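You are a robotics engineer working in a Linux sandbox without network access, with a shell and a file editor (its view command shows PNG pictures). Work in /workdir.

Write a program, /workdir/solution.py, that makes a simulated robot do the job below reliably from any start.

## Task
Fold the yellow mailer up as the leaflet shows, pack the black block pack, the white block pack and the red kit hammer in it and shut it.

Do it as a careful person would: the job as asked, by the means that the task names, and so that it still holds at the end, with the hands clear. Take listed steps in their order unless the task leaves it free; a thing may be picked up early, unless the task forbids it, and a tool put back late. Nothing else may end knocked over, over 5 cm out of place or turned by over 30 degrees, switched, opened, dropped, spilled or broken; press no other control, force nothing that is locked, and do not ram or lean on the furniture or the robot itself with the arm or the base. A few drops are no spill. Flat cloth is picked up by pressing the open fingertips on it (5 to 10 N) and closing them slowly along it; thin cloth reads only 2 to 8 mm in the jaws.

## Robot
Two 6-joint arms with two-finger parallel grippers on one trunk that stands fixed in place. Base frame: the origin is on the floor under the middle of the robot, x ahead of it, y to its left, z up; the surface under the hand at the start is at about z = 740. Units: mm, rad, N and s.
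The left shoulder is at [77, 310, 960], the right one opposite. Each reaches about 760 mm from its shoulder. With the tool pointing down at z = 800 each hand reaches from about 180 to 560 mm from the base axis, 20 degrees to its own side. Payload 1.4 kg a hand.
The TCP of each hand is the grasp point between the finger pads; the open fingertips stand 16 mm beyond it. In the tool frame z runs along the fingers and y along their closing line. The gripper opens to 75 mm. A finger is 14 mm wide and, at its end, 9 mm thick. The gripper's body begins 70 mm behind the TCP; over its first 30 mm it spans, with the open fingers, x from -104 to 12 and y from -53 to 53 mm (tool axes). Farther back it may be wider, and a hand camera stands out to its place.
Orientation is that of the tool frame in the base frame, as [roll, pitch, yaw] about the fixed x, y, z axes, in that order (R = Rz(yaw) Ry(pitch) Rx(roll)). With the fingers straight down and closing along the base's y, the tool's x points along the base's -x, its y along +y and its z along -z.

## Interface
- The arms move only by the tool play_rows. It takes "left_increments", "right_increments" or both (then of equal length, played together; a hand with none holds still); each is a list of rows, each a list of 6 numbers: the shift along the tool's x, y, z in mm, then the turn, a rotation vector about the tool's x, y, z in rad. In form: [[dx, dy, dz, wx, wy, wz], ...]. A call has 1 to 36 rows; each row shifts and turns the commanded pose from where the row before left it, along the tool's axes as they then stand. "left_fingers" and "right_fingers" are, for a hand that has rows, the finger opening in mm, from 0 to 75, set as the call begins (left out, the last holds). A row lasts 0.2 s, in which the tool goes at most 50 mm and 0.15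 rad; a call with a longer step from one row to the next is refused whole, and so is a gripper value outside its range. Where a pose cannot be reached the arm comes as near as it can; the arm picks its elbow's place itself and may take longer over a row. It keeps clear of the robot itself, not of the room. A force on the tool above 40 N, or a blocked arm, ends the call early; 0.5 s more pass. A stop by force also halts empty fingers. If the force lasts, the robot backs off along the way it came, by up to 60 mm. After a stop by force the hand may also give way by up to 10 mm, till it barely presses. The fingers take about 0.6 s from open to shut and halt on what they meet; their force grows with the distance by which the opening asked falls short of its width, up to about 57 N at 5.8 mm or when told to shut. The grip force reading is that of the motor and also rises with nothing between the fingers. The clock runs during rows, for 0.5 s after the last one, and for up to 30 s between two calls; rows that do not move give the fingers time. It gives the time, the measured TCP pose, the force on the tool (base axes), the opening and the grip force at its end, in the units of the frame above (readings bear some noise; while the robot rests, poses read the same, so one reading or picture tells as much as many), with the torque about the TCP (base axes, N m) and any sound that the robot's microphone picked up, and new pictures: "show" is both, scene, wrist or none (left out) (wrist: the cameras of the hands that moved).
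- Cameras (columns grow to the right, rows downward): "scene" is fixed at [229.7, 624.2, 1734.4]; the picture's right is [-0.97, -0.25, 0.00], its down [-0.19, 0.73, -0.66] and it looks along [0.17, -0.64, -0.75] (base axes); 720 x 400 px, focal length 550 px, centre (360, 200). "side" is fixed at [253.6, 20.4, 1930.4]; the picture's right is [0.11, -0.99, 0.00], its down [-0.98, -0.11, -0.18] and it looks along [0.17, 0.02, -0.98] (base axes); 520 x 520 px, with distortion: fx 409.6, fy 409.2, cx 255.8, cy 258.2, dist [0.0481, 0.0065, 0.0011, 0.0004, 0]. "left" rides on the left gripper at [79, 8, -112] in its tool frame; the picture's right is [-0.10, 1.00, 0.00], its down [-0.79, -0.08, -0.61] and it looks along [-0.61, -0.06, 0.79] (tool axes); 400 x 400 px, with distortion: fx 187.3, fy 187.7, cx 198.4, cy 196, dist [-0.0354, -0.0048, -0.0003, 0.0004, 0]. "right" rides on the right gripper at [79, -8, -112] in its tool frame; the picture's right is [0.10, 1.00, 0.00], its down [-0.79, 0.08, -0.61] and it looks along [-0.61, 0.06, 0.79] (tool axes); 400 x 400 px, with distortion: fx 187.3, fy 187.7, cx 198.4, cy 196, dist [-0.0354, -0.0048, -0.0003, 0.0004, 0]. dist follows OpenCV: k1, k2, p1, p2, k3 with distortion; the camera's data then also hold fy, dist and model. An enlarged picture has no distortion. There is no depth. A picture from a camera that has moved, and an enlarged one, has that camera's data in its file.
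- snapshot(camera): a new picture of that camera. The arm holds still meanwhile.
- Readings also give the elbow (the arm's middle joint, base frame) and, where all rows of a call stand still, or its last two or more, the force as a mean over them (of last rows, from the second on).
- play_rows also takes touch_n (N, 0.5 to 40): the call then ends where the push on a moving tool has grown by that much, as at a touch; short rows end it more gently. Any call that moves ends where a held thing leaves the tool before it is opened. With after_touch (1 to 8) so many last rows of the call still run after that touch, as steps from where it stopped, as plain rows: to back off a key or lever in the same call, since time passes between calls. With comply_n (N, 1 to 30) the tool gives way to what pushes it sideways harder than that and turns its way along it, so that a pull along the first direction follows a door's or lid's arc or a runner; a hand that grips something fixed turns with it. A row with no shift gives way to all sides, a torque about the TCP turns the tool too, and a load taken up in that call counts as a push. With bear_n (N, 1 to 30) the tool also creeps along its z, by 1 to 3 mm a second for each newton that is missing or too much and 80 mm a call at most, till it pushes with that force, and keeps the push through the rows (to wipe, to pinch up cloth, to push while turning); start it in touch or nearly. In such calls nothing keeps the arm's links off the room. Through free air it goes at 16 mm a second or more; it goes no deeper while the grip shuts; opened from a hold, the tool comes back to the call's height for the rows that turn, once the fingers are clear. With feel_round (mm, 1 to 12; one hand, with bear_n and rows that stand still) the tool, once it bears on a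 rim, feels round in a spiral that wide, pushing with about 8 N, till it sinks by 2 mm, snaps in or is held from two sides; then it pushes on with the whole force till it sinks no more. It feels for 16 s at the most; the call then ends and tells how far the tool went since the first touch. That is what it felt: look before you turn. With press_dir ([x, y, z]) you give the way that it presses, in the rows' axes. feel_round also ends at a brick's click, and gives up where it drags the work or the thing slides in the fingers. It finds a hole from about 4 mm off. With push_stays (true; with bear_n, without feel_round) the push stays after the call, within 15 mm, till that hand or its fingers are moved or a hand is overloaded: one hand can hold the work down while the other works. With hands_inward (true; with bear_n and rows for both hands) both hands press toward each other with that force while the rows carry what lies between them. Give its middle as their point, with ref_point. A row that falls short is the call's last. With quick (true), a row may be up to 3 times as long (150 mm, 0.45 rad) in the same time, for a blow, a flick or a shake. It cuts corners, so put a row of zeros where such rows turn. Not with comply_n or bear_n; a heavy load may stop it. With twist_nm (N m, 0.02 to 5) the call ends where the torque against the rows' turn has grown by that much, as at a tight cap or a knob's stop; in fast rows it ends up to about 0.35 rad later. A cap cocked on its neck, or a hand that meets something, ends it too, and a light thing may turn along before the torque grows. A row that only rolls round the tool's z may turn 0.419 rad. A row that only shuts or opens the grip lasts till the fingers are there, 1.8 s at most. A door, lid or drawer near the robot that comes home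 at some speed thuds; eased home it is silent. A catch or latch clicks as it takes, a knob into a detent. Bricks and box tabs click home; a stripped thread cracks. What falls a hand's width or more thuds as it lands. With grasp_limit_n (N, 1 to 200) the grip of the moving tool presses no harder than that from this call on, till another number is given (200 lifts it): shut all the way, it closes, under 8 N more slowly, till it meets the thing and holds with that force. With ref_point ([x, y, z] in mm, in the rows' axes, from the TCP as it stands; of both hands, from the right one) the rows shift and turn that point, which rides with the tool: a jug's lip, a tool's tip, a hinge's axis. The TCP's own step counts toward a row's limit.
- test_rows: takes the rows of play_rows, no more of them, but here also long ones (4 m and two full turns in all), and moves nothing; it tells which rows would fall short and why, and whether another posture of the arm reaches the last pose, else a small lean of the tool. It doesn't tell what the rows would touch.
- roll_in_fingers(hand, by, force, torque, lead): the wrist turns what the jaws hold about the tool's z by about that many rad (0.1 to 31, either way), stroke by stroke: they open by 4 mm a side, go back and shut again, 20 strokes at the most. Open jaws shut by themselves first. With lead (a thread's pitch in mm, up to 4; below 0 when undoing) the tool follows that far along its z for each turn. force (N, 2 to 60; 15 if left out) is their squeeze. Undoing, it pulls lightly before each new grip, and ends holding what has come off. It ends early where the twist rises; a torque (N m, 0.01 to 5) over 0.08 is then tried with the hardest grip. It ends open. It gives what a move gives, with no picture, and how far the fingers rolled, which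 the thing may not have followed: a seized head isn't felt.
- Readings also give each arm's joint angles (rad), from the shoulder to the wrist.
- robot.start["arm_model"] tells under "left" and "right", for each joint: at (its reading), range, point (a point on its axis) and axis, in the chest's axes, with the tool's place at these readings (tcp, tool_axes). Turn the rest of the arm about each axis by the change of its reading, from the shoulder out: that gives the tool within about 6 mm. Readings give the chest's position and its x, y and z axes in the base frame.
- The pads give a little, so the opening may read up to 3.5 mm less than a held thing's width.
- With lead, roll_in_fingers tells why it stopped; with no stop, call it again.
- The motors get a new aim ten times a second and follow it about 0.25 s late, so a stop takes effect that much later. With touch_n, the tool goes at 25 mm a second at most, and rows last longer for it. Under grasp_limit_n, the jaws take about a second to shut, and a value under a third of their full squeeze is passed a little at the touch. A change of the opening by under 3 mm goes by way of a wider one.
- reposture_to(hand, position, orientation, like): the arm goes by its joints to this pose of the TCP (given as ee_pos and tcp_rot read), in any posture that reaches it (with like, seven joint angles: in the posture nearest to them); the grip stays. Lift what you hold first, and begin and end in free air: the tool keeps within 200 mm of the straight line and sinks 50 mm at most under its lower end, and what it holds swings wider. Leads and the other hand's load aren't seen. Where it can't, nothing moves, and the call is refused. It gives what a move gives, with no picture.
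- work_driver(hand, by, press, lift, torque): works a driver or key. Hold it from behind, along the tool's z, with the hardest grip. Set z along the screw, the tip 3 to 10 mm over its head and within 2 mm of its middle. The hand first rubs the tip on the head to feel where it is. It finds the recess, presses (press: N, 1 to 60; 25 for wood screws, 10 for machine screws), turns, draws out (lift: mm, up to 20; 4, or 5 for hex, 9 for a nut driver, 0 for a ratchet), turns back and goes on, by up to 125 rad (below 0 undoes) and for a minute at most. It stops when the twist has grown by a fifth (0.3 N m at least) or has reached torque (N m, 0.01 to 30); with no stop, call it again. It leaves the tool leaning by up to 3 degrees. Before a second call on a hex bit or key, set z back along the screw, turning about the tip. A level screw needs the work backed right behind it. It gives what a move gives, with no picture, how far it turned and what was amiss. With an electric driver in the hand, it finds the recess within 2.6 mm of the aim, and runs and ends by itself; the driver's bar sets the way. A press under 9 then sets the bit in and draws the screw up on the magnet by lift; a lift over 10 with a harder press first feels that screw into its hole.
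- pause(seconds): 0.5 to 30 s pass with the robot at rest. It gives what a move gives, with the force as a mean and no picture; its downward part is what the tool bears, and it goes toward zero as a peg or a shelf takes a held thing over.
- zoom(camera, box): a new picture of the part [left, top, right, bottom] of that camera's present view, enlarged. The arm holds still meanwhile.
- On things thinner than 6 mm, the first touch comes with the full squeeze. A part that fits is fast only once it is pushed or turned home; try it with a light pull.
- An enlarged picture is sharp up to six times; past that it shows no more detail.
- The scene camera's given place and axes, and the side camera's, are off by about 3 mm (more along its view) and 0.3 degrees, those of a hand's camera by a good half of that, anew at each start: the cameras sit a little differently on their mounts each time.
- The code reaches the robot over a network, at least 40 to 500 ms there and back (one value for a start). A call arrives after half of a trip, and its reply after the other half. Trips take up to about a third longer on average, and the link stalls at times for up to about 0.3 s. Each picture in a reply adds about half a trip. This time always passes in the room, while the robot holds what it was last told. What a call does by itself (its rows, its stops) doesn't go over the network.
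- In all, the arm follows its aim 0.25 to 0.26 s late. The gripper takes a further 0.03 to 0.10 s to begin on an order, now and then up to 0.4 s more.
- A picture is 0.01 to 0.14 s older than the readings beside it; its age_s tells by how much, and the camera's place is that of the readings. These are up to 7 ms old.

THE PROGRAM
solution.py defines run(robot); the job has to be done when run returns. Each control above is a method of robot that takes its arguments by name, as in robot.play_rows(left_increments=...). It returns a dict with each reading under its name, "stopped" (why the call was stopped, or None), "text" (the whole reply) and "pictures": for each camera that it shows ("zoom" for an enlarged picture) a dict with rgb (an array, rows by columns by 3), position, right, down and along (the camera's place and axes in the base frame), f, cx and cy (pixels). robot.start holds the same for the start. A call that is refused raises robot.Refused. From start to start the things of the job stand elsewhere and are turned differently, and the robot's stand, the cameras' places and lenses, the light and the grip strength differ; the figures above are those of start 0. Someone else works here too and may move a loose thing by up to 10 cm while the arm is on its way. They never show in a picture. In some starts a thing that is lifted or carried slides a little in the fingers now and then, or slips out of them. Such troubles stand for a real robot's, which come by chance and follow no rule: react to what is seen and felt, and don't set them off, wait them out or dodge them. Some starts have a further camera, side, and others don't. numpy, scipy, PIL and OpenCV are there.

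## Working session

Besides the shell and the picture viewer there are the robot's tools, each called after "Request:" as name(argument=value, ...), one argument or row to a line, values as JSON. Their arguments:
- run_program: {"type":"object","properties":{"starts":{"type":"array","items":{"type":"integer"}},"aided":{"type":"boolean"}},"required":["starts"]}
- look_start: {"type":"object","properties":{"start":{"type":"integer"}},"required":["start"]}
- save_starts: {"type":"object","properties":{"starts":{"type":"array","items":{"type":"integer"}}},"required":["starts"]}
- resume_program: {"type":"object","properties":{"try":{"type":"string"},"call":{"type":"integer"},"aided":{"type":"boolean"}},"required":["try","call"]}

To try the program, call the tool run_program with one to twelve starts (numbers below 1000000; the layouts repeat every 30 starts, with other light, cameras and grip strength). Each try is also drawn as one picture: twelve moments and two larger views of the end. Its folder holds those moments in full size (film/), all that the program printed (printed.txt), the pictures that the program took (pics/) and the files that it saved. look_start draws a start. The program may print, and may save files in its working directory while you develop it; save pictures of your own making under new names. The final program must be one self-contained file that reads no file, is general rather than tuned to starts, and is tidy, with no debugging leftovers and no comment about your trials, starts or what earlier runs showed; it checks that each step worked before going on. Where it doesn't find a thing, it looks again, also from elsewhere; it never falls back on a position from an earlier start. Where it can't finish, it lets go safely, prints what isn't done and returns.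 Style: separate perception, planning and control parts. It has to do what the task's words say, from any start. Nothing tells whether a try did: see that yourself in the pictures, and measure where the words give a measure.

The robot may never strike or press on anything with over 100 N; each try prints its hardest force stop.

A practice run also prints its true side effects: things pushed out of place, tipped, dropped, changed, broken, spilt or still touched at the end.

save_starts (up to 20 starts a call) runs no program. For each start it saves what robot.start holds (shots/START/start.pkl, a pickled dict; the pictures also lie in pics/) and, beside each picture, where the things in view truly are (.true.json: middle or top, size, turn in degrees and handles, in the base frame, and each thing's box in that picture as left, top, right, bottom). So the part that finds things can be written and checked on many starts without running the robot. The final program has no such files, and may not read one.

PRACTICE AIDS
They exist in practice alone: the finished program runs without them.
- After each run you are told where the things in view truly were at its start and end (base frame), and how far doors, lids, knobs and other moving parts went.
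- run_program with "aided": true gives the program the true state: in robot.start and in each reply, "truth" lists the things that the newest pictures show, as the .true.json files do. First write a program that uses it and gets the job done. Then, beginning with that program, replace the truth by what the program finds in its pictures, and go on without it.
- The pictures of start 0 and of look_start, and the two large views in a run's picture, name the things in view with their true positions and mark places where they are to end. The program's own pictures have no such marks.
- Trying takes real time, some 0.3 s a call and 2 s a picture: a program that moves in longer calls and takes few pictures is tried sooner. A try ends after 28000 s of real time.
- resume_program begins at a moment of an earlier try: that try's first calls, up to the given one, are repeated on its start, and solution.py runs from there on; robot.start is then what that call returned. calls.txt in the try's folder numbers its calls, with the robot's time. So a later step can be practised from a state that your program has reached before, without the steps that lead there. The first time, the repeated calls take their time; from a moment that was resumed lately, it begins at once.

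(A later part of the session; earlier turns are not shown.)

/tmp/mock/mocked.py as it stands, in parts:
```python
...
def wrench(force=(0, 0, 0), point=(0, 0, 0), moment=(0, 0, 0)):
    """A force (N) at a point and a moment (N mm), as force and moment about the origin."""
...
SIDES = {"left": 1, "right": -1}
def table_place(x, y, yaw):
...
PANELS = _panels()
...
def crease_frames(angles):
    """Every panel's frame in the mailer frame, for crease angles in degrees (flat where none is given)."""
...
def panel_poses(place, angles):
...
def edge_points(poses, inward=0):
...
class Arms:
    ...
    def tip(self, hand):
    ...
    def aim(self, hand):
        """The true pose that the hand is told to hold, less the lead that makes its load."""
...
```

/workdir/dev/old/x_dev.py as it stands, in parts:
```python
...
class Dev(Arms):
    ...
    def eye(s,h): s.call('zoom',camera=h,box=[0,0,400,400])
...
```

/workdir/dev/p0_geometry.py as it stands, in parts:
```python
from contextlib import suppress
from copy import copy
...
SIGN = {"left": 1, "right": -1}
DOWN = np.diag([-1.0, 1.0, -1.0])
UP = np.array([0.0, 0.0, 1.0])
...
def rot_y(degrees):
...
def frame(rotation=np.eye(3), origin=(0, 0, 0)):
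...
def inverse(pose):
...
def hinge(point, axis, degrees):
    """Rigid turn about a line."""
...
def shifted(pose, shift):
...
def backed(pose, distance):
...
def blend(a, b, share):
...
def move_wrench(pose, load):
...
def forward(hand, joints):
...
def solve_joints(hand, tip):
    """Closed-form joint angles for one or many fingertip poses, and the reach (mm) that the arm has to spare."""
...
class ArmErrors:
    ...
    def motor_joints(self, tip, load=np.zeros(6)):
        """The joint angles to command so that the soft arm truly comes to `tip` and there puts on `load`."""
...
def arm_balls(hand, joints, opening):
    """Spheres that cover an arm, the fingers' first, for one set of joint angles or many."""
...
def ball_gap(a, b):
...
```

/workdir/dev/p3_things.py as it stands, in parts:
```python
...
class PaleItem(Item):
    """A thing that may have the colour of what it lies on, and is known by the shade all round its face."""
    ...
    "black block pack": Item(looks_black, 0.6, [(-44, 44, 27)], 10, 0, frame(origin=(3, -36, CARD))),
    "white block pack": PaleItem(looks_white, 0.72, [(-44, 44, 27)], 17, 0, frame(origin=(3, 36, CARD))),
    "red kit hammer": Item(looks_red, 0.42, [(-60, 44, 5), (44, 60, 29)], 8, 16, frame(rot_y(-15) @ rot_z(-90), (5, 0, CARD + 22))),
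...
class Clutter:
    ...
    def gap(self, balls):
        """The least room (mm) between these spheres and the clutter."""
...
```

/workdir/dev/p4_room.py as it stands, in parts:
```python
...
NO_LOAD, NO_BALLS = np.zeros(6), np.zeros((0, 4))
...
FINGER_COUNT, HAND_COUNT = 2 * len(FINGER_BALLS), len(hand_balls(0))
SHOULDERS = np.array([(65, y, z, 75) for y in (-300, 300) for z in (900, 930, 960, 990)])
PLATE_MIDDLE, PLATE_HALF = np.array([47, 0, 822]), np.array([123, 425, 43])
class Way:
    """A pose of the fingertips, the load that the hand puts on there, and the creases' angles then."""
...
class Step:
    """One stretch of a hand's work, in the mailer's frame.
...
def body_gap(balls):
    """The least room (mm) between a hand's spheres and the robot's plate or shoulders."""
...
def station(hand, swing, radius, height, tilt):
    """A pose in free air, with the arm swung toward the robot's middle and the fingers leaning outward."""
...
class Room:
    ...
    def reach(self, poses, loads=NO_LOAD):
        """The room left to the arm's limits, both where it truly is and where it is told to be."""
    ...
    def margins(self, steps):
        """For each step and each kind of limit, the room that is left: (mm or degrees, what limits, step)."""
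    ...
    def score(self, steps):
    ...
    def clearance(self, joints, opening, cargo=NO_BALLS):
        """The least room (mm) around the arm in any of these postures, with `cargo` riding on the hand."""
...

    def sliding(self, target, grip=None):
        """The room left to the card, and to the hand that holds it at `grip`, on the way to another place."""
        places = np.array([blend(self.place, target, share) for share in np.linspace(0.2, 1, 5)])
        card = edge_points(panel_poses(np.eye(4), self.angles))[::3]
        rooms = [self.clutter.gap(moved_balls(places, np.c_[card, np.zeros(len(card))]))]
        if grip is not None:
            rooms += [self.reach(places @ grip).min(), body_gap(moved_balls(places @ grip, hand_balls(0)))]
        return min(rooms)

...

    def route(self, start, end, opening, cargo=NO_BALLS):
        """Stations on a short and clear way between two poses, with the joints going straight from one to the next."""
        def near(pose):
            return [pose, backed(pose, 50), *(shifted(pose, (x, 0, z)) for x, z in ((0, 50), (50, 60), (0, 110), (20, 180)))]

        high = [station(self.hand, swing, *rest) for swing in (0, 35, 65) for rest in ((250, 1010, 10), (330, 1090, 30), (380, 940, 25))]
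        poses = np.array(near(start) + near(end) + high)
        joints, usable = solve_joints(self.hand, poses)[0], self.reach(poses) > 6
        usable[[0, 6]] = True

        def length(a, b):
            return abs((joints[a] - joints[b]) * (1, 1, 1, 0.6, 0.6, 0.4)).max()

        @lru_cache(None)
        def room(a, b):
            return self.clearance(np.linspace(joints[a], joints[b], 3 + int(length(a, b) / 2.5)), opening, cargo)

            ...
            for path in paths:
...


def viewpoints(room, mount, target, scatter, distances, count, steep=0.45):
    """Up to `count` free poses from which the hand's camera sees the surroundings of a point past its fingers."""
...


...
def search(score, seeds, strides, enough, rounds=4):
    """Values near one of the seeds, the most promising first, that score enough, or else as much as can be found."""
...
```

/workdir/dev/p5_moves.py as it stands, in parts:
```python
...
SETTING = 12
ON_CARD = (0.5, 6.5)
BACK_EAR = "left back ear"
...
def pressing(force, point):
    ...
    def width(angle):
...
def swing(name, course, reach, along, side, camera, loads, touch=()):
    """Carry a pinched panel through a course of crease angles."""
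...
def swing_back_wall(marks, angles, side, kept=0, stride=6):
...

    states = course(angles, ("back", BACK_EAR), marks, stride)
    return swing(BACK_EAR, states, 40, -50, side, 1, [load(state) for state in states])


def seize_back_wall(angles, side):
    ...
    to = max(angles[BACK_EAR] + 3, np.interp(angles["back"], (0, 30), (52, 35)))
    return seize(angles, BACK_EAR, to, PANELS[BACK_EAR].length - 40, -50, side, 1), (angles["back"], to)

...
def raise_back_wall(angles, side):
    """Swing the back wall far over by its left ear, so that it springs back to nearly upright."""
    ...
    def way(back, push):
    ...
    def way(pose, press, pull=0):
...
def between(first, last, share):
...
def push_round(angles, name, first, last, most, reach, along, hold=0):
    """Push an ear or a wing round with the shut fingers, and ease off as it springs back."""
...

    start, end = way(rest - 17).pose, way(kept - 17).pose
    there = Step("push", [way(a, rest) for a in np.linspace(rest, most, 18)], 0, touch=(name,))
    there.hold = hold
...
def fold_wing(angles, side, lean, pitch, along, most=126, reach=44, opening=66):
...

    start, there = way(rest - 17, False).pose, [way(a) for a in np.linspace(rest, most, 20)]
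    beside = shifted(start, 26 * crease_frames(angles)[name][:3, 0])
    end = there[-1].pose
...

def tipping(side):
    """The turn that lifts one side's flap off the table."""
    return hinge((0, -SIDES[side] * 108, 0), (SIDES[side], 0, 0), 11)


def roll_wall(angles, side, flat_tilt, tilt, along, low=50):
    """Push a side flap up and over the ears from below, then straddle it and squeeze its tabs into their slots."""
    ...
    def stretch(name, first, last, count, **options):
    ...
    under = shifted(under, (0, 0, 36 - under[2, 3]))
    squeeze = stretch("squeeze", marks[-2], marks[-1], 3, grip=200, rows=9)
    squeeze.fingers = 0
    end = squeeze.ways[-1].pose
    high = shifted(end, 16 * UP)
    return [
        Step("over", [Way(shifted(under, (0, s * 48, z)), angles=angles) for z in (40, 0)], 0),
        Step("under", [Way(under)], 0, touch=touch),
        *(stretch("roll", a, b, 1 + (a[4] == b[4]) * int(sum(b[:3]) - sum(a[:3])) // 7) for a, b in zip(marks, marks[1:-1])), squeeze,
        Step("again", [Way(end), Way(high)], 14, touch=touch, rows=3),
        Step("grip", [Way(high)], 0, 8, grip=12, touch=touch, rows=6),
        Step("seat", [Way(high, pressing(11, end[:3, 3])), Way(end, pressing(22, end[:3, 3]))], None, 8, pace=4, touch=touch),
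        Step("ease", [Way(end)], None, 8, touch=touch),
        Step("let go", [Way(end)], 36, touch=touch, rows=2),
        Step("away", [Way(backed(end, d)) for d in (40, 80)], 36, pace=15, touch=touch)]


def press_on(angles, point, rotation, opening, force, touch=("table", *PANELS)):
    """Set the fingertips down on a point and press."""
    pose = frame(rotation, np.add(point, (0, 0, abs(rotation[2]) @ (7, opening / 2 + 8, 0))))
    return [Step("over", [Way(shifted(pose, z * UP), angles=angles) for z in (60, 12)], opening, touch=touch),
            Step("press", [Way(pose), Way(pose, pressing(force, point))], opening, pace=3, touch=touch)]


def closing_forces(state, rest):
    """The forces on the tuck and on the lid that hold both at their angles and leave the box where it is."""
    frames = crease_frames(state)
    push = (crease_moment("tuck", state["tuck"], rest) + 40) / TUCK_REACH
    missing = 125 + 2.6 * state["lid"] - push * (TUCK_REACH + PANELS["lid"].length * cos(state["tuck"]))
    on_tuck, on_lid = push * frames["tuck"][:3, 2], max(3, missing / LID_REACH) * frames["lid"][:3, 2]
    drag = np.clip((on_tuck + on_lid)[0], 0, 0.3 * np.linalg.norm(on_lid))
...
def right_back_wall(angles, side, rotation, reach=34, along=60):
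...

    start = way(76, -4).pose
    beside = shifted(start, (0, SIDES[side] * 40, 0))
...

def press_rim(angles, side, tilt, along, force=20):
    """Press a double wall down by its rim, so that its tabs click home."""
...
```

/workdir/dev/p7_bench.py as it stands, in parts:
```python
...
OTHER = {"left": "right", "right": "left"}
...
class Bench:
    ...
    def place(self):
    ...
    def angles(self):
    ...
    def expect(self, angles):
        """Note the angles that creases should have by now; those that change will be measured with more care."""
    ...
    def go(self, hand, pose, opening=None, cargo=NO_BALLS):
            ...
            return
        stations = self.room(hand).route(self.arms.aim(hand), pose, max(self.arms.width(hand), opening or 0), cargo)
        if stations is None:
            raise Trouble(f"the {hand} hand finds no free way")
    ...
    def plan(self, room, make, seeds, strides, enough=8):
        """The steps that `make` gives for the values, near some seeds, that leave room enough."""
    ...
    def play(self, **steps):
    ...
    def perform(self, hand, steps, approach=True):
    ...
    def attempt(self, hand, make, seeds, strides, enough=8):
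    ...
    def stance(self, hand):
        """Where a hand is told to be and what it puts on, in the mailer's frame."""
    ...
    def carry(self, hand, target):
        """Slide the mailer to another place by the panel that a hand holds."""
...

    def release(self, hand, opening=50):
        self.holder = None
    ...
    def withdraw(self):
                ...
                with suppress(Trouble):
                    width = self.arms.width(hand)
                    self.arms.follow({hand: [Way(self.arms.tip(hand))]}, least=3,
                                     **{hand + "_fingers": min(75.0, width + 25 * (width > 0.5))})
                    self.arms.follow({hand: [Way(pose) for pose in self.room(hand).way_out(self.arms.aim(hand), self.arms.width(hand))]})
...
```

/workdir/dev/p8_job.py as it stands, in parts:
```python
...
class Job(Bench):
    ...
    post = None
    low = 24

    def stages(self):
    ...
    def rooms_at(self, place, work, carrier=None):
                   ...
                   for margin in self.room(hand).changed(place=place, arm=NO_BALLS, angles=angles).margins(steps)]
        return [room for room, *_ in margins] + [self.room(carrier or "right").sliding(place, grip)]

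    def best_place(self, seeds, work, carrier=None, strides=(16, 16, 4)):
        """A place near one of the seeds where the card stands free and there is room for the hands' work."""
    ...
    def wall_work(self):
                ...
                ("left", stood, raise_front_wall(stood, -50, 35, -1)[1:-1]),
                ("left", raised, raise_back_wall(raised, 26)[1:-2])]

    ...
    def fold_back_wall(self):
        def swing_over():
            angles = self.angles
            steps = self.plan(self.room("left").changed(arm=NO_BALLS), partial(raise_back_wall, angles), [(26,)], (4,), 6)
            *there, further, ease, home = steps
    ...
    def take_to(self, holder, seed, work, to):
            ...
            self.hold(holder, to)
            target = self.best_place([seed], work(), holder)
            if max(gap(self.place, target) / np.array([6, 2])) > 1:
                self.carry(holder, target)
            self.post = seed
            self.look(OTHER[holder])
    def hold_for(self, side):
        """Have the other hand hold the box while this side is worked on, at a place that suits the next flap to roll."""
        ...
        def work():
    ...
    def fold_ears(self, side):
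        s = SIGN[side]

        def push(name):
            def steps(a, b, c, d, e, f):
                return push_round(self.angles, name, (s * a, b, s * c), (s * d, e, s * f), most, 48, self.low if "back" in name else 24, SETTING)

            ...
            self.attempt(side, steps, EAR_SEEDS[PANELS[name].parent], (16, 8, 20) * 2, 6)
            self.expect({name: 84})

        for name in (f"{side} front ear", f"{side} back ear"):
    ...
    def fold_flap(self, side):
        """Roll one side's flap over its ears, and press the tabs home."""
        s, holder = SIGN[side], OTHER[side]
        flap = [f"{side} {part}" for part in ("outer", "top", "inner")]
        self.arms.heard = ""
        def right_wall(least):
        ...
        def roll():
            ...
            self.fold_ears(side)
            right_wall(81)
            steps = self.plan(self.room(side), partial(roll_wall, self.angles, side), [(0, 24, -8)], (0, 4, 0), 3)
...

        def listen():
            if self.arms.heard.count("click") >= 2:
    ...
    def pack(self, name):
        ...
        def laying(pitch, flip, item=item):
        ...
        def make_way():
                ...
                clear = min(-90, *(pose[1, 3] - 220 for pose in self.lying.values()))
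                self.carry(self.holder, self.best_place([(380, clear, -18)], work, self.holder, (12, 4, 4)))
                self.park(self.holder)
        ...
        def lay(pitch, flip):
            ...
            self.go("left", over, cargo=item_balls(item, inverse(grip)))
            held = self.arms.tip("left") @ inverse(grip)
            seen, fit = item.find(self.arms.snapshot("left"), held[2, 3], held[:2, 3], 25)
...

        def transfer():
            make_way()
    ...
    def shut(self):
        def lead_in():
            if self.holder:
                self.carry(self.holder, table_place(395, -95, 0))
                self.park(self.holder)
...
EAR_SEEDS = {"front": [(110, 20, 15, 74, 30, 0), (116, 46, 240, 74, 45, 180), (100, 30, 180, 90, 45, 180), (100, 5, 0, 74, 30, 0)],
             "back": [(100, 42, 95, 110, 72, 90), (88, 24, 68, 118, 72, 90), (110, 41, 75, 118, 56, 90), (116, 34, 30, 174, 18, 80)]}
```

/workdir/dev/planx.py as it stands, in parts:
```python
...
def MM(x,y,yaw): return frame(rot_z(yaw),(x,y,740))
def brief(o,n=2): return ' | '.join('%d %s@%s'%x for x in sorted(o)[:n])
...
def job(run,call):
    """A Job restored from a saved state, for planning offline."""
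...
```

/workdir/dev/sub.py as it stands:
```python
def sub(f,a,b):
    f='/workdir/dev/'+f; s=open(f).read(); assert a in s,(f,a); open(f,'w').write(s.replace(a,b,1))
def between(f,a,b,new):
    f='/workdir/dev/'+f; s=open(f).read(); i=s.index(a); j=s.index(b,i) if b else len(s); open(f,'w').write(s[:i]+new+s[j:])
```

```bash
cd /workdir/runs; sed -n '/== 7/,$p' 090_start2/log.txt | cut -c1-170 | grep -v '^    [0-9]* \(over\|away\|let go\|open\|off\)' | head -42; for s in 5 7 11; do echo "## $s"; grep -n 'place\|carry' 090_start$s/log.txt | cut -c1-140 | head -12; done
```

```text
== 7 rolling the right wall into its slots call 273 t768 cpu86
  plan l [32] 10 front@close | 10 front@swing 0.0s
    279 down l [-67  62  49] err [1 4 1] 0deg w 36.0 
    280 close l [-66  60  50] err [2 2 2] 0deg w 2.4  M(6,2,0.3)
    281 swing l [-62  58  53] err [4 0 4] 1deg w 2.4  M(7,-2,0.3)
    282 press l [-63  58  49] err [2 0 0] 1deg w 2.4 F=90
  place (396,-94,-12.0) slide 53 3 left top@tip | 5 right front ear@squeeze 1.8s
    283 carry l [-88 212  49] err [ 5 -1  0] 1deg w 2.4  M(-22,147,-2.7)
287 t804 look r (404,-98,-12.2) 0.84  d(1,2,0.0) lt=84[81]
  plan r [ 0. 28. -8.] 3 right front ear@squeeze | 5 right front ear@ease 0.8s
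    288 tip l [-70  70  58] err [5 0 1] 1deg w 2.4  M(-1,2,-0.0)
    291 under r [ -11 -237   35] err [-3 -3 -1] 1deg w 0.0 
    292 level l [-70  62  49] err [4 2 1] 1deg w 2.4 ro=13 rt=6 ri=6
    293 roll r [  -6 -185  113] err [ 2 -4  3] 1deg w 0.0 rfe=86 ro=46 rt=12 ri=11
    294 roll r [  -6 -181  114] err [2 1 4] 1deg w 75.1 ro=68 rt=8 ri=8
    295 roll r [  -9 -127  116] err [-1  2  2] 2deg w 75.1 rfe=90 rbe=90 ro=90 rt=11
    296 roll r [ -9 -99  96] err [-1  1  4] 2deg w 75.2 rt=39 ri=14
    297 roll r [ -9 -86  65] err [-1  2  3] 2deg w 75.2 rt=76
    298 roll r [-13 -94  39] err [-5  6 -1] 2deg w 75.2 rt=99 ri=27
    299 roll r [-14 -97  32] err [-6  3 -2] 2deg w 50.4 ri=47
    300 roll r [-14 -96  29] err [-6  5 -2] 2deg w 27.3 ri=62
    301 squeeze r [ -13 -103   29] err [-5  2  1] 1deg w 8.4 rt=69 ri=111
    302 again r [ -12 -106   41] err [-4 -1 -3] 1deg w 14.3 
    303 grip r [ -12 -104   41] err [-4  1 -3] 1deg w 9.2 
   TEXT 304 right hand out of reach, approached as far as the arm can: row 11 (row 11: the arm would meet the robot's body; short by 4.0 mm and 0.017 rad)
    304 seat r [ -17 -106   31] err [-9 -2  3] 1deg w 9.3 
    305 ease r [ -11 -103   34] err [-3  2  5] 1deg w 9.3 
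   REALIGN 309 right
312 t859 look r (404,-94,-11.8) 0.86  d(0,2,0.4) lt=84[81] rfe=85[90] ro=89 rt=90[69] ri=95[110]
  plan r [28] 10 right top@off | 10 right top@press 0.0s
    315 press r [ -14 -102   77] err [-4 -1 -2] 1deg w 0.7 
320 t879 look r (405,-95,-11.9) 0.86  d(1,1,0.3) lt=84[81] rfe=85[90] rt=90[69]
  plan r [28] 10 right top@off | 10 right top@press 0.0s
    323 press r [ -15 -102   77] err [-5 -1 -2] 1deg w 0.1 ri=108
328 t899 look r (404,-95,-11.9) 0.86  d(1,1,0.3) lt=84[81] rfe=85[90] rt=90[70]
  plan r [28] 10 right top@off | 10 right top@press 0.0s
    331 press r [ -13 -104   77] err [-3 -3 -2] 1deg w 0.0 
336 t919 look r (405,-95,-11.9) 0.86  d(1,2,0.3) lt=84[81] rfe=85[90] rt=90[70]
  plan r [28] 10 right top@off | 10 right top@press 0.0s
    339 press r [ -15 -103   75] err [-5 -2 -3] 1deg w 0.0 
344 t940 look r (405,-95,-11.9) 0.85  d(1,1,0.3) lt=84[81] rfe=85[90] rt=90[70]
  plan r [28] 10 right top@off | 10 right top@press 0.0s
## 5
13:  place (335,-263,-24.5) slide 13  0.6s
35:  place (398,-270,29.0) slide 10 -5 clutter@swing | 0 the robot@over 10.5s
36:  place (340,-258,16.0) slide 7  1.1s
37:    92 carry r [-35 149  42] err [ 4 -1  4] 1deg w 1.5  M(-28,-11,38.1)
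48:  place (401,-215,33.0) slide 10 0 the arm's softness@span | 2 reach@span 10.8s
49:    107 carry l [107 187  51] err [-5 -4  0] 1deg w 1.6  M(59,26,17.5)
58:  place (401,-215,33.0) slide 10 0 the arm's softness@span | 2 reach@span 10.9s
59:    119 carry l [105 139  48] err [-3 -2  0] 0deg w 2.0  M(11,-1,1.3)
131:  place (376,-271,2.0) slide -10 -10 reach@tip | 2 clutter@over 2.8s
132:    217 carry l [-107   66   45] err [-12   8  -4] 4deg w 2.7 F=92 M(-83,-19,-32.0)
155:  place (388,-259,-10.0) slide 5 2 clutter@over | 5 left front ear@squeeze 1.8s
156:    251 carry r [-60 -32  48] err [-8  1 -1] 3deg w 2.4  M(16,14,-9.0)
## 7
28:  place (410,-262,27.0) slide 14 0 the arm's softness@span | 1 reach@span 7.7s
29:    83 carry r [ 77 114  43] err [ 2 -4  6] 1deg w 1.8  M(-1,-27,8.2)
91:  place (416,-255,-10.0) slide -9 -3 reach@roll | -2 reach@again 1.2s
92:    163 carry l [-15 103  48] err [-2  2  0] 3deg w 2.4 B=88 M(19,24,-26.5)
115:  place (404,-267,-13.0) slide -13 -7 reach@roll | -6 reach@again 3.6s
116:    197 carry r [-76 -74  49] err [ 5 -1  1] 1deg w 2.3 F=86 M(-3,-16,-3.1)
160:  place (392,-255,-10.0) slide 24 2 clutter@over | 5 left front ear@squeeze 1.3s
161:    268 carry r [-77 -55  49] err [ 7 -5  0] 1deg w 2.4  M(-11,11,2.4)
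185:  place (392,-255,-10.0) slide 24 2 clutter@over | 5 left front ear@squeeze 1.8s
186:    308 carry r [-67 -62  48] err [ 7 -3  0] 1deg w 2.7 
210:  place (392,-255,-10.0) slide 24 2 clutter@over | 5 left front ear@squeeze 1.9s
234:  place (392,-255,-10.0) slide 24 2 clutter@over | 5 left front ear@squeeze 1.5s
## 11
28:  place (401,-283,27.0) slide 23 0 reach@close | 0 reach@down 8.4s
29:  place (340,-258,16.0) slide 7  1.3s
30:    83 carry r [-29 185  38] err [ 2 -4  1] 1deg w 1.9  M(-66,29,23.0)
41:  place (405,-215,30.0) slide 5 0 the arm's softness@span | 2 reach@span 8.5s
42:    98 carry l [122 184  50] err [-6 -3 -1] 1deg w 2.0  M(63,26,14.0)
51:  place (405,-215,30.0) slide 5 0 the arm's softness@span | 2 reach@span 7.9s
52:    110 carry l [107 138  48] err [-1  0  1] 0deg w 1.7  M(10,-1,1.1)
116:  place (368,-287,-5.0) slide -12 -7 reach@tip | -5 reach@roll 3.1s
117:    210 carry l [-101   52   49] err [-14   5   0] 3deg w 2.0 F=92 B=86 M(-79,-31,-31.2)
140:  place (364,-271,-12.0) slide 3 2 clutter@over | 4 reach@tip 3.6s
141:    244 carry r [-73 -32  48] err [-9 -1 -1] 2deg w 2.5  M(-1,20,-4.7)
152:  place (356,-271,-10.0) slide 2 0 reach@tip | 2 clutter@over 3.9s
```

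```bash
cd /workdir/runs; for f in 08[0-9]_start*/log.txt 090_start*/log.txt; do awk -v f=${f%/log.txt} '/ squeeze [lr] /&&/[lr]i=1[01]/{sq=$0; on=1; out=""} on&&/ (grip|seat|ease) |click|meet/{out=out" ;"$0} on&&/ look /{gsub(/ +/," ",sq); gsub(/ +/," ",out); gsub(/[0-9]deg /,"",out); sub(/.*w /,"w ",sq); print f, sq, out; on=0}' $f; done | sed -E 's/ ; [0-9]+ /;/g; s/TEXT [0-9]+ //g; s/\[[^]]*\] err/e/g; s/M\([^)]*\)//g; s/hand out of reach.*body//' | cut -c1-210 | tail -32
```

```text
090_start2 w 8.4 lt=70 li=110 ;grip l e [-1 2 -6] w 9.0 ; heard: click, click;seat l e [-5 6 -5] w 9.3 lt=81 li=100;ease l e [0 4 0] w 9.4 
090_start2 w 8.4 rt=69 ri=111 ;grip r e [-4 1 -3] w 9.2 ; right ; short by 4.0 mm and 0.017 rad);seat r e [-9 -2 3] w 9.3;ease r e [-3 2 5] w 9.3 
090_start6 w 8.1 lt=71 li=109 ;grip l e [-3 2 -5] w 9.0 lt=69 li=111 ; heard: click, click;seat l e [-13 2 -21] w 9.6 lt=86 li=94;ease l e [ -7 3 -16] w 9.5 
090_start6 w 8.8 rt=69 ri=111 ;grip r e [-2 2 -3] w 11.3 ri=106;seat r e [-24 -1 -19] w 9.6 rt=80 ri=100  ; heard: click, click;ease r e [-20 -7 -13] w 9.4 
```

```bash
cd /workdir/runs; grep -c click 0[78][0-9]_start*/log.txt 2>/dev/null | grep -v ':0'; for f in $(grep -l 'seat' 0[78][0-9]_start*/log.txt); do echo "# $f"; grep -B3 -A3 'seat' $f | grep -v 'plan\|--' | sed -E 's/ +/ /g' | cut -c1-120 | head -16; done | head -70; sed -n '/== 6/,/== 7/p' 090_start0/log.txt | cut -c1-150 | grep -v '^    [0-9]* \(over\|away\|let go\|open\|off\)' | head -30
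```

```text
072_start0/log.txt:1
073_start0/log.txt:1
089_start3/log.txt:2
# 073_start0/log.txt
247 again r [ -11 -103 45] err [-3 1 0] 1deg f [ 1. -0.3 -1.5] w 14.8 | [399, -153, 742, -10, 0] 
248 grip r [ -9 -104 47] err [-1 1 2] 0deg f [ 1.4 -0. -3.1] w 9.0 | [399, -153, 742, -10, 0] rwt=68 riw=111
 TEXT heard: click, click
249 seat r [ -17 -107 29] err [-9 -2 1] 2deg f [ 2. 0.3 -27.2] w 9.8 | [399, -153, 741, -10, 0] riw=99 rwt=81
250 ease r [ -10 -104 32] err [-2 0 3] 1deg f [ 2.4 0.2 -5.4] w 9.5 | [399, -153, 741, -10, 0] 
251 let go r [ -10 -105 31] err [-2 0 2] 1deg f [ 1.7 0.2 -3.8] w 35.9 | [399, -154, 741, -10, 0] 
 fit [106. 75. 70.] 3
# 089_start0/log.txt
 286 again l [-4 86 63] err [ 4 -19 18] 5deg w 34.8
 287 grip l [-3 89 64] err [ 5 -16 19] 5deg w 33.4
 TEXT 288 stopped in row 12 (left hand): the arm was blocked; the commanded pose is now the measured one
 288 seat l [-3 88 60] err [ 0 0 -1] 0deg w 31.6
288 TROUBLE stopped in row 12 (left hand): the arm was blocked; the commanded pose is now the measured one
 REALIGN 294 left
303 t785 look l (402,-252,-10.5) 0.66 d(-4,-6,-0.1) B=76 lo=50[51] lt=47[18]! li=98[64]!
 334 squeeze l [-16 108 19] err [ -8 3 -10] 2deg w 2.2
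 335 again l [-10 104 39] err [-2 -1 -5] 1deg w 14.1
 336 grip l [-10 108 40] err [-2 3 -5] 1deg w 2.2
 337 seat l [-14 109 34] err [-6 5 6] 2deg w 2.2
 338 ease l [-10 107 39] err [-2 2 11] 0deg w 2.2
 339 let go l [-10 107 39] err [-2 2 10] 0deg w 36.1
 340 away l [-40 105 100] err [ 1 1 -2] 0deg w 36.1
# 089_start3/log.txt
 311 again l [-11 108 37] err [-3 3 -8] 1deg w 14.3
 312 grip l [-10 109 38] err [-2 4 -6] 1deg w 9.1
 TEXT 313 heard: click, click
 313 seat l [-16 112 10] err [ -8 7 -19] 2deg w 9.4
 314 ease l [-13 111 16] err [ -5 6 -12] 1deg w 9.1
 315 let go l [-12 110 21] err [-4 5 -8] 1deg w 36.3
 316 away l [-40 108 100] err [ 0 4 -2] 0deg w 36.3
 348 squeeze r [ -12 -101 28] err [-4 4 0] 1deg w 8.3
 349 again r [ -12 -101 40] err [-4 3 -5] 2deg w 14.7
 350 grip r [ -12 -101 40] err [-4 4 -5] 2deg w 10.5
 351 seat r [ -19 -104 31] err [-11 1 3] 3deg w 9.0
 352 ease r [ -13 -102 37] err [-5 3 9] 1deg w 8.9
 353 let go r [ -12 -103 27] err [-4 2 -2] 1deg w 35.9
 354 away r [ -40 -104 100] err [-2 1 -3] 1deg w 35.9
== 6 rolling the left wall into its slots call 230 t634 cpu75
  plan l [154.  66.  92.] -3 left wing@over | 2 left wing@away 1.0s
    233 nudge l [ 90 124 134] err [-1 -2  2] 0deg w 0.1 
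  plan l [ 0. 28. -8.] 6 left inner@squeeze | 6 left inner@roll 0.3s
    235 tip r [-71 -67  57] err [ 1 -4 -1] 1deg w 2.6 ro=10
    238 under l [ -3 247  37] err [ 5 12  1] 2deg w 0.1  M(-0,-2,0.7)
    239 level r [-71 -59  49] err [ 1 -5  0] 1deg w 2.6 lo=12 lt=9 li=8 ro=1 M(-2,1,-0.3)
    240 roll l [ -2 185 114] err [6 3 4] 1deg w 0.1 lo=50 lt=11 li=10
    241 roll l [ -3 177 114] err [ 5 -4  4] 1deg w 75.2 lo=72 lt=8 li=7
    242 roll l [ -7 128 116] err [ 1 -2  3] 1deg w 75.2 lbe=92 lo=90 lt=11 li=10
    243 roll l [-7 99 94] err [ 1 -2  1] 0deg w 75.2 lbe=97 lt=42 li=14
    244 roll l [-7 90 66] err [1 2 3] 0deg w 75.2 lt=36 li=53
    245 roll l [-6 90 58] err [  2 -11  18] 3deg w 75.2 lbe=93 lt=21 li=84
245 TROUBLE the left hand is held back
259 t702 look l (403,-250,-11.3) 0.77  d(1,-2,0.2) B=72[71] lbe=82[81] lo=48[50] lt=37[20] li=28[44]
  plan r [32] 10 front@close | 10 front@swing 0.0s
    263 down r [-65 -59  52] err [ 3 -1  4] 1deg w 36.5 
    264 close r [-67 -58  51] err [1 0 3] 0deg w 2.5 lo=50 M(3,1,-0.2)
    265 swing r [-67 -59  51] err [ 2 -1  3] 0deg w 2.5 
    266 press r [-67 -59  51] err [ 2 -1  2] 0deg w 2.5 
  place (400,-243,-10.0) slide 27  2.0s
    267 carry r [-66 -57  50] err [ 4 -4  2] 1deg w 2.5 B=72
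271 t733 look l (408,-249,-11.5) 0.80  d(2,-1,0.0) lt=34[20] li=28[43]
  plan l [154.  66.  90.] -3 left wing@over | 1 left inner@nudge 1.2s
    274 nudge l [ 88 124 134] err [-2 -2  2] 0deg w 0.2 lo=48
  plan l [ 0. 28. -8.] 6 left inner@squeeze | 6 left inner@roll 0.2s
    276 tip r [-72 -68  59] err [ 3 -3  1] 1deg w 2.5 ro=10
    279 under l [ -9 232  39] err [-1 -2  3] 0deg w 0.2 
    280 level r [-71 -59  50] err [ 5 -3  2] 1deg w 2.5 ro=1
    281 roll l [ -8 173 110] err [ 0 -9  0] 2deg w 0.2 
```

```bash
cd /workdir/dev; cat > /tmp/ed.py <<'E'
from sub import *
sub('p0_geometry.py','from contextlib import suppress','from contextlib import contextmanager, suppress')
# 1 back wall grip
sub('p5_moves.py','swing(BACK_EAR, states, 40, -50, side, 1,','swing(BACK_EAR, states, 45, -52, side, 1,')
sub('p5_moves.py','PANELS[BACK_EAR].length - 40, -50, side, 1)','PANELS[BACK_EAR].length - 45, -52, side, 1)')
sub('p8_job.py','raise_back_wall(raised, 26)','raise_back_wall(raised, 22)')
sub('p8_job.py','partial(raise_back_wall, angles), [(26,)], (4,), 6)','partial(raise_back_wall, angles), [(22,)], (2,), -2)')
# 4 ear start
sub('p5_moves.py','''    start, end = way(rest - 17).pose, way(kept - 17).pose
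    there =''','''    start, end = shifted(way(rest).pose, -23 * crease_frames(angles)[name][:3, 2]), way(kept - 17).pose
    there =''')
sub('p5_moves.py','''    start, there = way(rest - 17, False).pose, [way(a) for a in np.linspace(rest, most, 20)]
''','''    start = shifted(way(rest, False).pose, -19 * crease_frames(angles)[name][:3, 2])
    there = [way(a) for a in np.linspace(rest, most, 20)]
''')
# 2 nudge
between('p5_moves.py','''    start = way(76, -4).pose''','''def press_rim''','''    sagged = min(angles["back"], 82)
    start = shifted(way(sagged, 0).pose, -19 * crease_frames(dict(angles, back=sagged))[name][:3, 2])
    beside = shifted(start, (0, SIDES[side] * 40, 0))
    return [Step("over", [Way(backed(beside, 30), angles=dict(angles, back=sagged)), Way(beside), Way(start)], 0),
            Step("nudge", [way(sagged, 0), way(88, 4), way(88, 14), way(88, 0)], 0, pace=6, touch=(name,)),
            Step("away", [Way(way(78, -4).pose), Way(beside), Way(backed(beside, 30))], 0, pace=15, touch=(name,))]


''')
sub('p8_job.py','''            self.expect({name: 84})
''','''            self.expect({name: 84, "back": self.angles["back"] - 6 * ("back" in name)})
''')
sub('p8_job.py','48, self.low if "back" in name else 24, SETTING)','48, 24, SETTING)')
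sub('p8_job.py','    low = 24\n','')
# 3 tipped carry
sub('p5_moves.py','''def tipping(side):
    """The turn that lifts one side's flap off the table."""
    return hinge((0, -SIDES[side] * 108, 0), (SIDES[side], 0, 0), 11)
''','''def tipping(side, degrees=11):
    """The turn that lifts one side's flap off the table."""
    return hinge((0, -SIDES[side] * 108, 0), (SIDES[side], 0, 0), degrees)
''')
sub('p4_room.py','''    def sliding(self, target, grip=None):
        """The room left to the card, and to the hand that holds it at `grip`, on the way to another place."""
        places = np.array([blend(self.place, target, share) for share in np.linspace(0.2, 1, 5)])
        card = edge_points(panel_poses(np.eye(4), self.angles))[::3]
''','''    def sliding(self, target, grip, tilt):
        """The room left to the card, and to the hand that holds it at `grip`, on the way to another place."""
        places = np.array([blend(self.place, target, share) @ tilt for share in np.linspace(0.2, 1, 5)])
        card = edge_points(panel_poses(np.eye(4), self.angles))[::3]
''')
sub('p8_job.py','.sliding(place, grip)]','.sliding(place, grip, self.carrying_tilt)]')
sub('p7_bench.py','''    def release(self, hand''','''    @contextmanager
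    def tilted(self, tilt):
        """While this lasts, the holding hand keeps the box tilted so, and does not press it down."""
        level = self.stance(self.holder)
        self.play(**{self.holder: Step("tip", [Way(level.pose), Way(tilt @ level.pose)], pace=6, holds=ON_CARD)})
        yield
        self.play(**{self.holder: Step("level", [Way(level.pose), level], pace=6, holds=ON_CARD)})

    @property
    def carrying_tilt(self):
        """While the held box has its left flap out, that flap has to pass over what lies beside it."""
        return tipping("left", 9 if self.holder and not self.sight.locked else 0)

    def move_box(self, target):
        if max(gap(self.place, target) / np.array([6, 2])) > 1:
            with self.tilted(self.carrying_tilt):
                self.carry(self.holder, target)

    def release(self, hand''')
sub('p8_job.py','''            target = self.best_place([seed], work(), holder)
            if max(gap(self.place, target) / np.array([6, 2])) > 1:
                self.carry(holder, target)
''','''            self.move_box(self.best_place([seed], work(), holder))
''')
sub('p8_job.py','self.carry(self.holder, self.best_place([(380','self.move_box(self.best_place([(380')
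sub('p8_job.py','self.carry(self.holder, table_place(395','self.move_box(table_place(395')
# 6 seat
between('p5_moves.py','''    squeeze = stretch("squeeze"''','''def press_on''','''    squeeze = stretch("squeeze", marks[-2], marks[-1], 3, grip=200, rows=9)
    squeeze.fingers = 0
    return [Step("over", [Way(shifted(under, (0, s * 48, z)), angles=angles) for z in (40, 0)], 0),
            Step("under", [Way(under)], 0, touch=touch),
            *(stretch("roll", a, b, 1 + (a[4] == b[4]) * int(sum(b[:3]) - sum(a[:3])) // 7) for a, b in zip(marks, marks[1:-1])),
            squeeze, *seat_tabs(squeeze.ways[-1].pose, touch)]


def seat_tabs(pose, touch):
    """Hold a double wall lightly and let the fingers slide down it, so that they take its tabs into their slots."""
    high, low = shifted(pose, 5 * UP), shifted(pose, -8 * UP)
    return [Step("again", [Way(pose), Way(high)], 13, touch=touch, rows=3),
            Step("grip", [Way(high)], 0, 8, grip=12, touch=touch, rows=6, holds=(6, 14)),
            Step("seat", [Way(high, pressing(11, pose[:3, 3])), Way(low, pressing(21, pose[:3, 3]))], None, 8, pace=4, touch=touch),
            Step("ease", [Way(low)], None, 8, touch=touch),
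            Step("let go", [Way(pose)], 36, touch=touch, rows=2),
            Step("away", [Way(backed(pose, d)) for d in (40, 80)], 36, pace=15, touch=touch)]


def latch_wall(angles, side, tilt, along):
    """Straddle a rolled wall whose tabs have not gone home, squeeze it and seat them."""
    pose = frame(rot_y(-tilt) @ DOWN, (along, SIDES[side] * 105, 27))
    touch = [f"{side} {part}" for part in ("outer", "top", "inner", "front ear", "back ear")]
    return [Step("over", [Way(backed(pose, d), angles=angles) for d in (85, 60)], 50, touch=touch),
            Step("down", [Way(pose)], 50, pace=7, touch=touch, slack=20),
            Step("squeeze", [Way(pose)], 0, 8, grip=200, touch=touch, rows=7), *seat_tabs(pose, touch)]


''')
between('p8_job.py','''            right_wall(81)''','''        def listen''','''            right_wall(86)
            steps = self.plan(self.room(side), partial(roll_wall, self.angles, side), [(0, 24, -8)], (0, 4, 0), 3)
            with self.tilted(tipping(side)):
                self.perform(side, steps[:2])
            self.perform(side, steps[2:], approach=False)
            listen()

        def latch():
            self.hold_for(side)
            right_wall(87)
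            for move in (latch_wall, press_rim):
                if not listen():
                    self.attempt(side, lambda tilt: move(self.angles, side, tilt, -10), [(26,)], (4,), 3)
            listen()

''')
sub('p8_job.py','        s, holder = SIGN[side], OTHER[side]\n        flap','        s = SIGN[side]\n        flap')
# 8 packing
sub('p3_things.py','PaleItem(looks_white, 0.72,','PaleItem(looks_white, 0.84,')
between('p8_job.py','''            held = self.arms.tip("left") @ inverse(grip)''','''        def transfer''','''            self.perform("left", laying(pitch, flip), approach=False)

''')
E
python3 /tmp/ed.py; cat > /tmp/t1.py <<'E'
exec(open('/workdir/dev/planx.py').read())
J=job('090_start2',287); room=J.room('right'); st=roll_wall(J.angles,'right',0,28,-8)
print(brief(room.margins(st),3))
for x in st:
    if x.name=='seat':
        for pl in (J.place,MM(404,-152,-10),MM(420,-152,-10)):
            w=x.ways[-1]; q=room.errors.motor_joints(pl@shifted(w.pose,8*UP),move_wrench(pl,w.load)); b=arm_balls('right',q,8)
            o=np.maximum(abs(b[:,:3]-PLATE_MIDDLE)-PLATE_HALF,0); g=np.linalg.norm(o,axis=1)-b[:,3]; print(q,forward('right',q)[:3,3],g.argmin(),len(b),HAND_COUNT,g.min(),b[g.argmin()],ball_gap(b[:HAND_COUNT],SHOULDERS))
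for run,call,hand in (('090_start2',177,'right'),('090_start4',177,'right'),('090_start6',186,'right'),('090_start11',248,'left')):
    J=job(run,call); s=SIGN[hand]; name='right back ear' if hand=='right' else 'left front ear'; room=J.room(hand)
    t=time.time(); mk=lambda a,b,c,d,e,f: push_round(J.angles,name,(s*a,b,s*c),(s*d,e,s*f),146,48,24,12)
    v,b=search(lambda *v:room.score(mk(*v)),EAR_SEEDS[PANELS[name].parent],(16,8,20)*2,6); st=mk(*v); end=J.place@st[0].ways[0].pose
    r=room.route(J.arms.aim(hand),end,75); print(run,J.place[:2,3],np.round(v),brief(room.margins(st)),r is not None,'%.1f'%(time.time()-t), [round(room.clearance(solve_joints(hand,end[None])[0],o)) for o in (0,75)],J.arms.width(hand))
E
OMP_NUM_THREADS=1 python3 /tmp/t1.py
```

```text
3 right front ear@squeeze | 5 right front ear@ease | 5 right front ear@seat
[ 22.4  20.4  50.5 -76.3 -12.  -32.7] [ 284.  -223.6  735.9] 54 71 56 -11.944936817721725 [ 177.1 -187.3  849.6   19. ] 72.70973702405257
[ 11.1  17.8  54.5 -79.3  -7.7 -20.1] [ 280.5 -266.2  736.5] 54 71 56 -13.774320457928354 [ 175.2 -238.   854.1   19. ] 40.53653324629579
[ 10.5  20.7  50.8 -78.3  -7.5 -19.6] [ 294.9 -265.7  733.7] 54 71 56 1.387970789033659 [ 190.4 -237.6  852.    19. ] 54.0658057600082
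090_start2 [ 431.2 -245.3] [106.  36. 115. 118.  68.  90.] 0 right back ear@over | 2 right wing@push False 8.6 [30, 19] 74.9
090_start4 [ 423.3 -240. ] [102.  35. 112. 118.  68.  90.] 0 right back ear@over | 2 right wing@push False 10.3 [31, 19] 74.5
090_start6 [ 421.1 -238.4] [102.  36. 110. 114.  70.  90.] 1 right back ear@over | 5 right back ear@push True 8.8 [31, 25] 74.9
090_start11 [ 351.6 -267.7] [116.  46. 200.  74.  45. 180.] 8 the robot@over | 10 left front ear@push False 1.3 [9, -7] 75.2Traceback (most recent call last):
  File "/tmp/ed.py", line 1, in <module>
    from sub import *
ModuleNotFoundError: No module named 'sub'
```

```bash
cd /workdir/dev; export PYTHONPATH=/workdir/dev; python3 /tmp/ed.py; cat > /tmp/t1.py <<'E'
exec(open('/workdir/dev/planx.py').read())
J=job('090_start2',287); room=J.room('right'); st=roll_wall(J.angles,'right',0,28,-8)
for x in st:
    if x.name=='seat':
        for fx in (0,3,5):
            w=x.ways[-1]; pl=MM(402,-152,-10); q=room.errors.motor_joints(pl@w.pose,move_wrench(pl,wrench((fx,0,-21),w.pose[:3,3]))); b=arm_balls('right',q,8)
            print(fx,forward('right',q)[:3,3],(pl@w.pose)[:3,3],body_gap(b[:HAND_COUNT])+10)
for run,call,hand in (('090_start2',177,'right'),('090_start4',177,'right')):
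    J=job(run,call); s=SIGN[hand]; name='right back ear' if hand=='right' else 'left front ear'; room=J.room(hand)
    t=time.time(); mk=lambda a,b,c,d,e,f: push_round(J.angles,name,(s*a,b,s*c),(s*d,e,s*f),146,48,24,12)
    v,b=search(lambda *v:room.score(mk(*v)),EAR_SEEDS[PANELS[name].parent],(16,8,20)*2,6); st=mk(*v); end=J.place@st[0].ways[0].pose
    r=room.route(J.arms.aim(hand),end,75); print(run,J.place[:2,3],np.round(v),brief(room.margins(st)),r is not None,'%.1f'%(time.time()-t), [round(room.clearance(solve_joints(hand,end[None])[0],o)) for o in (0,75)],J.arms.width(hand))
    near=lambda pose:[pose, backed(pose, 50), *(shifted(pose, (x, 0, z)) for x, z in ((0, 50), (50, 60), (0, 110), (20, 180)))]
    for P in (J.arms.aim(hand),end):
        print(P[:3,3],solve_joints(hand,P)[0],[(round(float(room.reach(p))),round(room.clearance(solve_joints(hand,p[None])[0],75))) for p in near(P)])
E
OMP_NUM_THREADS=1 python3 /tmp/t1.py
```

```text
Traceback (most recent call last):
  File "/tmp/t1.py", line 1, in <module>
    exec(open('/workdir/dev/planx.py').read())
    ~~~~^^^^^^^^^^^^^^^^^^^^^^^^^^^^^^^^^^^^^^
  File "<string>", line 3, in <module>
  File "<string>", line 6, in <module>
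ModuleNotFoundError: No module named 'cv2'
```

```bash
cd /workdir/dev; echo "PP=$PYTHONPATH"; git status 2>/dev/null | head -1; grep -c seat_tabs p5_moves.py; OMP_NUM_THREADS=1 python3 /tmp/t1.py
```

```text
3
0 [ 282.7 -265.7  723.6] [ 375.9 -253.8  760.6] -13.700310963208835
3 [ 310.1 -264.6  727.8] [ 375.9 -253.8  760.6] 3.5424943108899356
5 [ 328.1 -263.9  731.9] [ 375.9 -253.8  760.6] 15.497570667173306
090_start2 [ 431.2 -245.3] [112.  37. 102. 116.  69.  90.] 4 right back ear@over | 5 right back ear@push False 8.3 [31, 34] 74.9
[ 359.8 -347.8  991. ] [-10.5 -13.3  22.9 -27.8  15.3 105.4] [(13, 72), (9, 116), (13, 102), (13, 72), (0, 141), (-22, 184)]
[ 520.7 -451.   812.6] [-30.2  70.1 -53.7 -15.6  37.   13.9] [(10, 34), (-6, 37), (-4, 33), (-43, 41), (-18, 33), (-61, 41)]
090_start4 [ 423.3 -240. ] [108.  31.  85. 114.  70.  90.] 4 right wing@push | 5 right back ear@over True 5.4 [32, 46] 74.5
[ 350.  -342.1  990.5] [ -9.5 -15.8  24.8 -27.6  15.  104.5] [(13, 69), (10, 114), (13, 107), (14, 77), (1, 142), (-19, 181)]
[ 517.1 -442.4  815.5] [-28.7  70.6 -55.9 -12.7  30.9  -1.3] [(6, 46), (-6, 44), (-5, 44), (-46, 49), (-21, 39), (-65, 39)]
```

```bash
cd /workdir/dev; cat > /tmp/ed.py <<'E'
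import sys; sys.path.insert(0,'/workdir/dev')
from sub import *
between('p4_room.py','    def route(','def viewpoints','''    def route(self, start, end, width, opening, cargo=NO_BALLS):
        """Stations on a short and clear way between two poses, with the joints going straight from one to the next.

        The fingers go from `width` to `opening` on the first leg."""
        def near(pose):
            raised = forward(self.hand, solve_joints(self.hand, pose)[0] - np.outer((7, 18), np.eye(6)[1]))
            return [pose, backed(pose, 50), *(shifted(pose, (x, 0, z)) for x, z in ((0, 50), (50, 60), (0, 110), (20, 180))), *raised]

        high = [station(self.hand, swing, *rest) for swing in (0, 35, 65) for rest in ((250, 1010, 10), (330, 1090, 30), (380, 940, 25))]
        poses, last = np.array(near(start) + near(end) + high), 8
        joints, usable = solve_joints(self.hand, poses)[0], self.reach(poses) > 4
        usable[[0, last]] = True

        def length(a, b):
            return abs((joints[a] - joints[b]) * (1, 1, 1, 0.6, 0.6, 0.4)).max()

        @lru_cache(None)
        def room(a, b):
            postures = np.linspace(joints[a], joints[b], 3 + int(length(a, b) / 2.5))
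            return self.clearance(postures, opening if a else max(width, opening), cargo)

        paths = {tuple(dict.fromkeys((0, a, b, c, last)))
                 for a in range(last) for b in (0, *range(2 * last, len(poses))) for c in range(last, 2 * last)}
        paths = sorted((path for path in paths if usable[list(path)].all() and path[-1] == last),
                       key=lambda path: sum(length(a, b) + 3 for a, b in zip(path, path[1:])))
        for wanted in (22, 12, 5, -4, -10):
            for path in paths:
                if all((b == last or room(b, b) >= wanted) and room(a, b) > min(wanted, room(a, a) - 2, room(b, b) - 2)
                       for a, b in zip(path, path[1:])):
                    return poses[list(path[1:])]
        return None


''')
sub('p7_bench.py','''        stations = self.room(hand).route(self.arms.aim(hand), pose, max(self.arms.width(hand), opening or 0), cargo)
''','''        width = self.arms.width(hand)
        stations = self.room(hand).route(self.arms.aim(hand), pose, width, width if opening is None else opening, cargo)
''')
sub('p5_moves.py','''            Step("seat", [Way(high, pressing(11, pose[:3, 3])), Way(low, pressing(21, pose[:3, 3]))], None, 8, pace=4, touch=touch),''','''            Step("seat", [Way(high, load / 2), Way(low, load)], None, 8, pace=4, touch=touch),''')
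sub('p5_moves.py','''    high, low = shifted(pose, 5 * UP), shifted(pose, -8 * UP)
''','''    high, low, load = shifted(pose, 5 * UP), shifted(pose, -8 * UP), wrench((3, 0, -21), pose[:3, 3])
''')
E
python3 /tmp/ed.py; cat > /tmp/t1.py <<'E'
exec(open('/workdir/dev/planx.py').read())
for run,call,hand in (('090_start2',177,'right'),('090_start4',177,'right'),('090_start11',248,'left'),('090_start8',None,'left')):
    if call is None: continue
    J=job(run,call); s=SIGN[hand]; name='right back ear' if hand=='right' else 'left front ear'; room=J.room(hand)
    t=time.time(); mk=lambda a,b,c,d,e,f: push_round(J.angles,name,(s*a,b,s*c),(s*d,e,s*f),146,48,24,12)
    v,b=search(lambda *v:room.score(mk(*v)),EAR_SEEDS[PANELS[name].parent],(16,8,20)*2,6); st=mk(*v); end=J.place@st[0].ways[0].pose; t1=time.time()
    r=room.route(J.arms.aim(hand),end,75,0); print(run,J.place[:2,3],np.round(v),brief(room.margins(st)),r is not None and len(r),'%.1f %.1f'%(t1-t,time.time()-t1))
E
OMP_NUM_THREADS=1 python3 /tmp/t1.py; sed -n '/== 2/,/== 3/p' /workdir/runs/090_start11/log.txt | cut -c1-160 | tail -14;  sed -n '/== 5/,$p' /workdir/runs/090_start8/log.txt | cut -c1-160 | grep -v '^    [0-9]* \(away\|let go\|open\|off\)' | sed -n 12,26p
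```

```text
090_start2 [ 431.2 -245.3] [112.  37. 102. 116.  69.  90.] 4 right back ear@over | 5 right back ear@push 2 8.1 0.1
090_start4 [ 423.3 -240. ] [108.  31.  85. 114.  70.  90.] 4 right wing@push | 5 right back ear@over 2 4.5 0.1
090_start11 [ 351.6 -267.7] [108.  42. 190.  74.  45. 180.] 9 left front ear@push | 10 left front ear@back 2 0.9 0.2
143 t365 look l (406,-217,30.4) 0.82  d(1,2,-0.6) F=46[46]
  plan l [-26.  39.] 5 front@squeeze | 8 floor@swing 0.6s
    145 over l [-106   45   51] err [-1  2  0] 0deg w 38.0  M(-1,-2,0.6)
    146 down l [-106   27   31] err [-2  1  2] 0deg w 38.0 
    147 close l [-103   19   40] err [ 1 -7 10] 2deg w 15.3 F=57 M(-5,-7,0.6)
    148 squeeze l [-72  16  54] err [ -4 -10   5] 2deg w 3.1 F=85 M(-4,-13,-0.4)
    150 swing l [-23  21  23] err [ 2 -5 -1] 2deg w 2.2 F=149 lfe=-32 rfe=-32 M(-3,-7,-0.4)
    151 swing l [-69  21  51] err [-1 -5  3] 1deg w 2.2 F=89 lfe=-15 rfe=-15
    152 let go l [-68  24  49] err [ 0 -2  1] 0deg w 50.0  M(3,-6,0.6)
    153 away l [-68  56  91] err [ 2 -4 -1] 0deg w 50.0 F=82 M(0,-2,-0.4)
169 t479 look l (407,-219,30.0) 0.82 x3 d(25,-7,9.1) FIXED F=86[82] lfe=-13[-15] rfe=-13[-15]
169 TROUBLE the mailer cannot be made out
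178 t526 look l (406,-220,30.0) 0.56  d(-1,0,-0.0) F=94[82] B=3[25]! lfe=30[-15]! li=17[0] rfe=55[-15]! rt=4[0] ri=3[-0]
== 3 folding up the back wall call 178 t526 cpu174
    230 over l [-101  142   26] err [0 0 2] 1deg w 0.2  M(1,1,0.5)
    232 push l [-35  74  25] err [-6 -2 -2] 1deg w 0.2 lfe=164
    233 back l [-24 122  24] err [-3  1 -4] 1deg w 0.2 lfe=98
238 t650 look l (373,-258,-11.7) 0.75  d(-0,-1,-0.5) lfe=95[98]
  plan l [108.  43.  72. 134.  36.  85.] 1 left back ear@over | 5 left back ear@push 7.2s
    240 over l [100 147  25] err [1 1 6] 1deg w 0.0 lbe=1
    242 push l [40 66 33] err [ 1 -4  2] 1deg w 0.0 lbe=6
    243 back l [ 25 118  30] err [ 1  0 -4] 1deg w 0.0 lfe=96
248 t695 look l (374,-257,-11.6) 0.77  d(0,-0,-0.4) lbe=5 rfe=81[84]
  plan l [110.  39.  75. 118.  64.  90.] 4 left back ear@over | 5 left back ear@push 2.0s
    250 over l [ 90 152  26] err [-1  1  5] 1deg w 0.1 
    252 push l [38 70 27] err [-2  0 -5] 1deg w 0.1 lbe=-12
    253 back l [ 23 116  29] err [-1  0 -6] 0deg w 0.1 lbe=-6
258 t738 look l (374,-257,-11.6) 0.75  d(0,-0,-0.3) lbe=-7 rfe=80[84]
  plan l [110.  41.  75. 118.  64.  90.] 0 left back ear@over | 5 left back ear@push 6.1s
```

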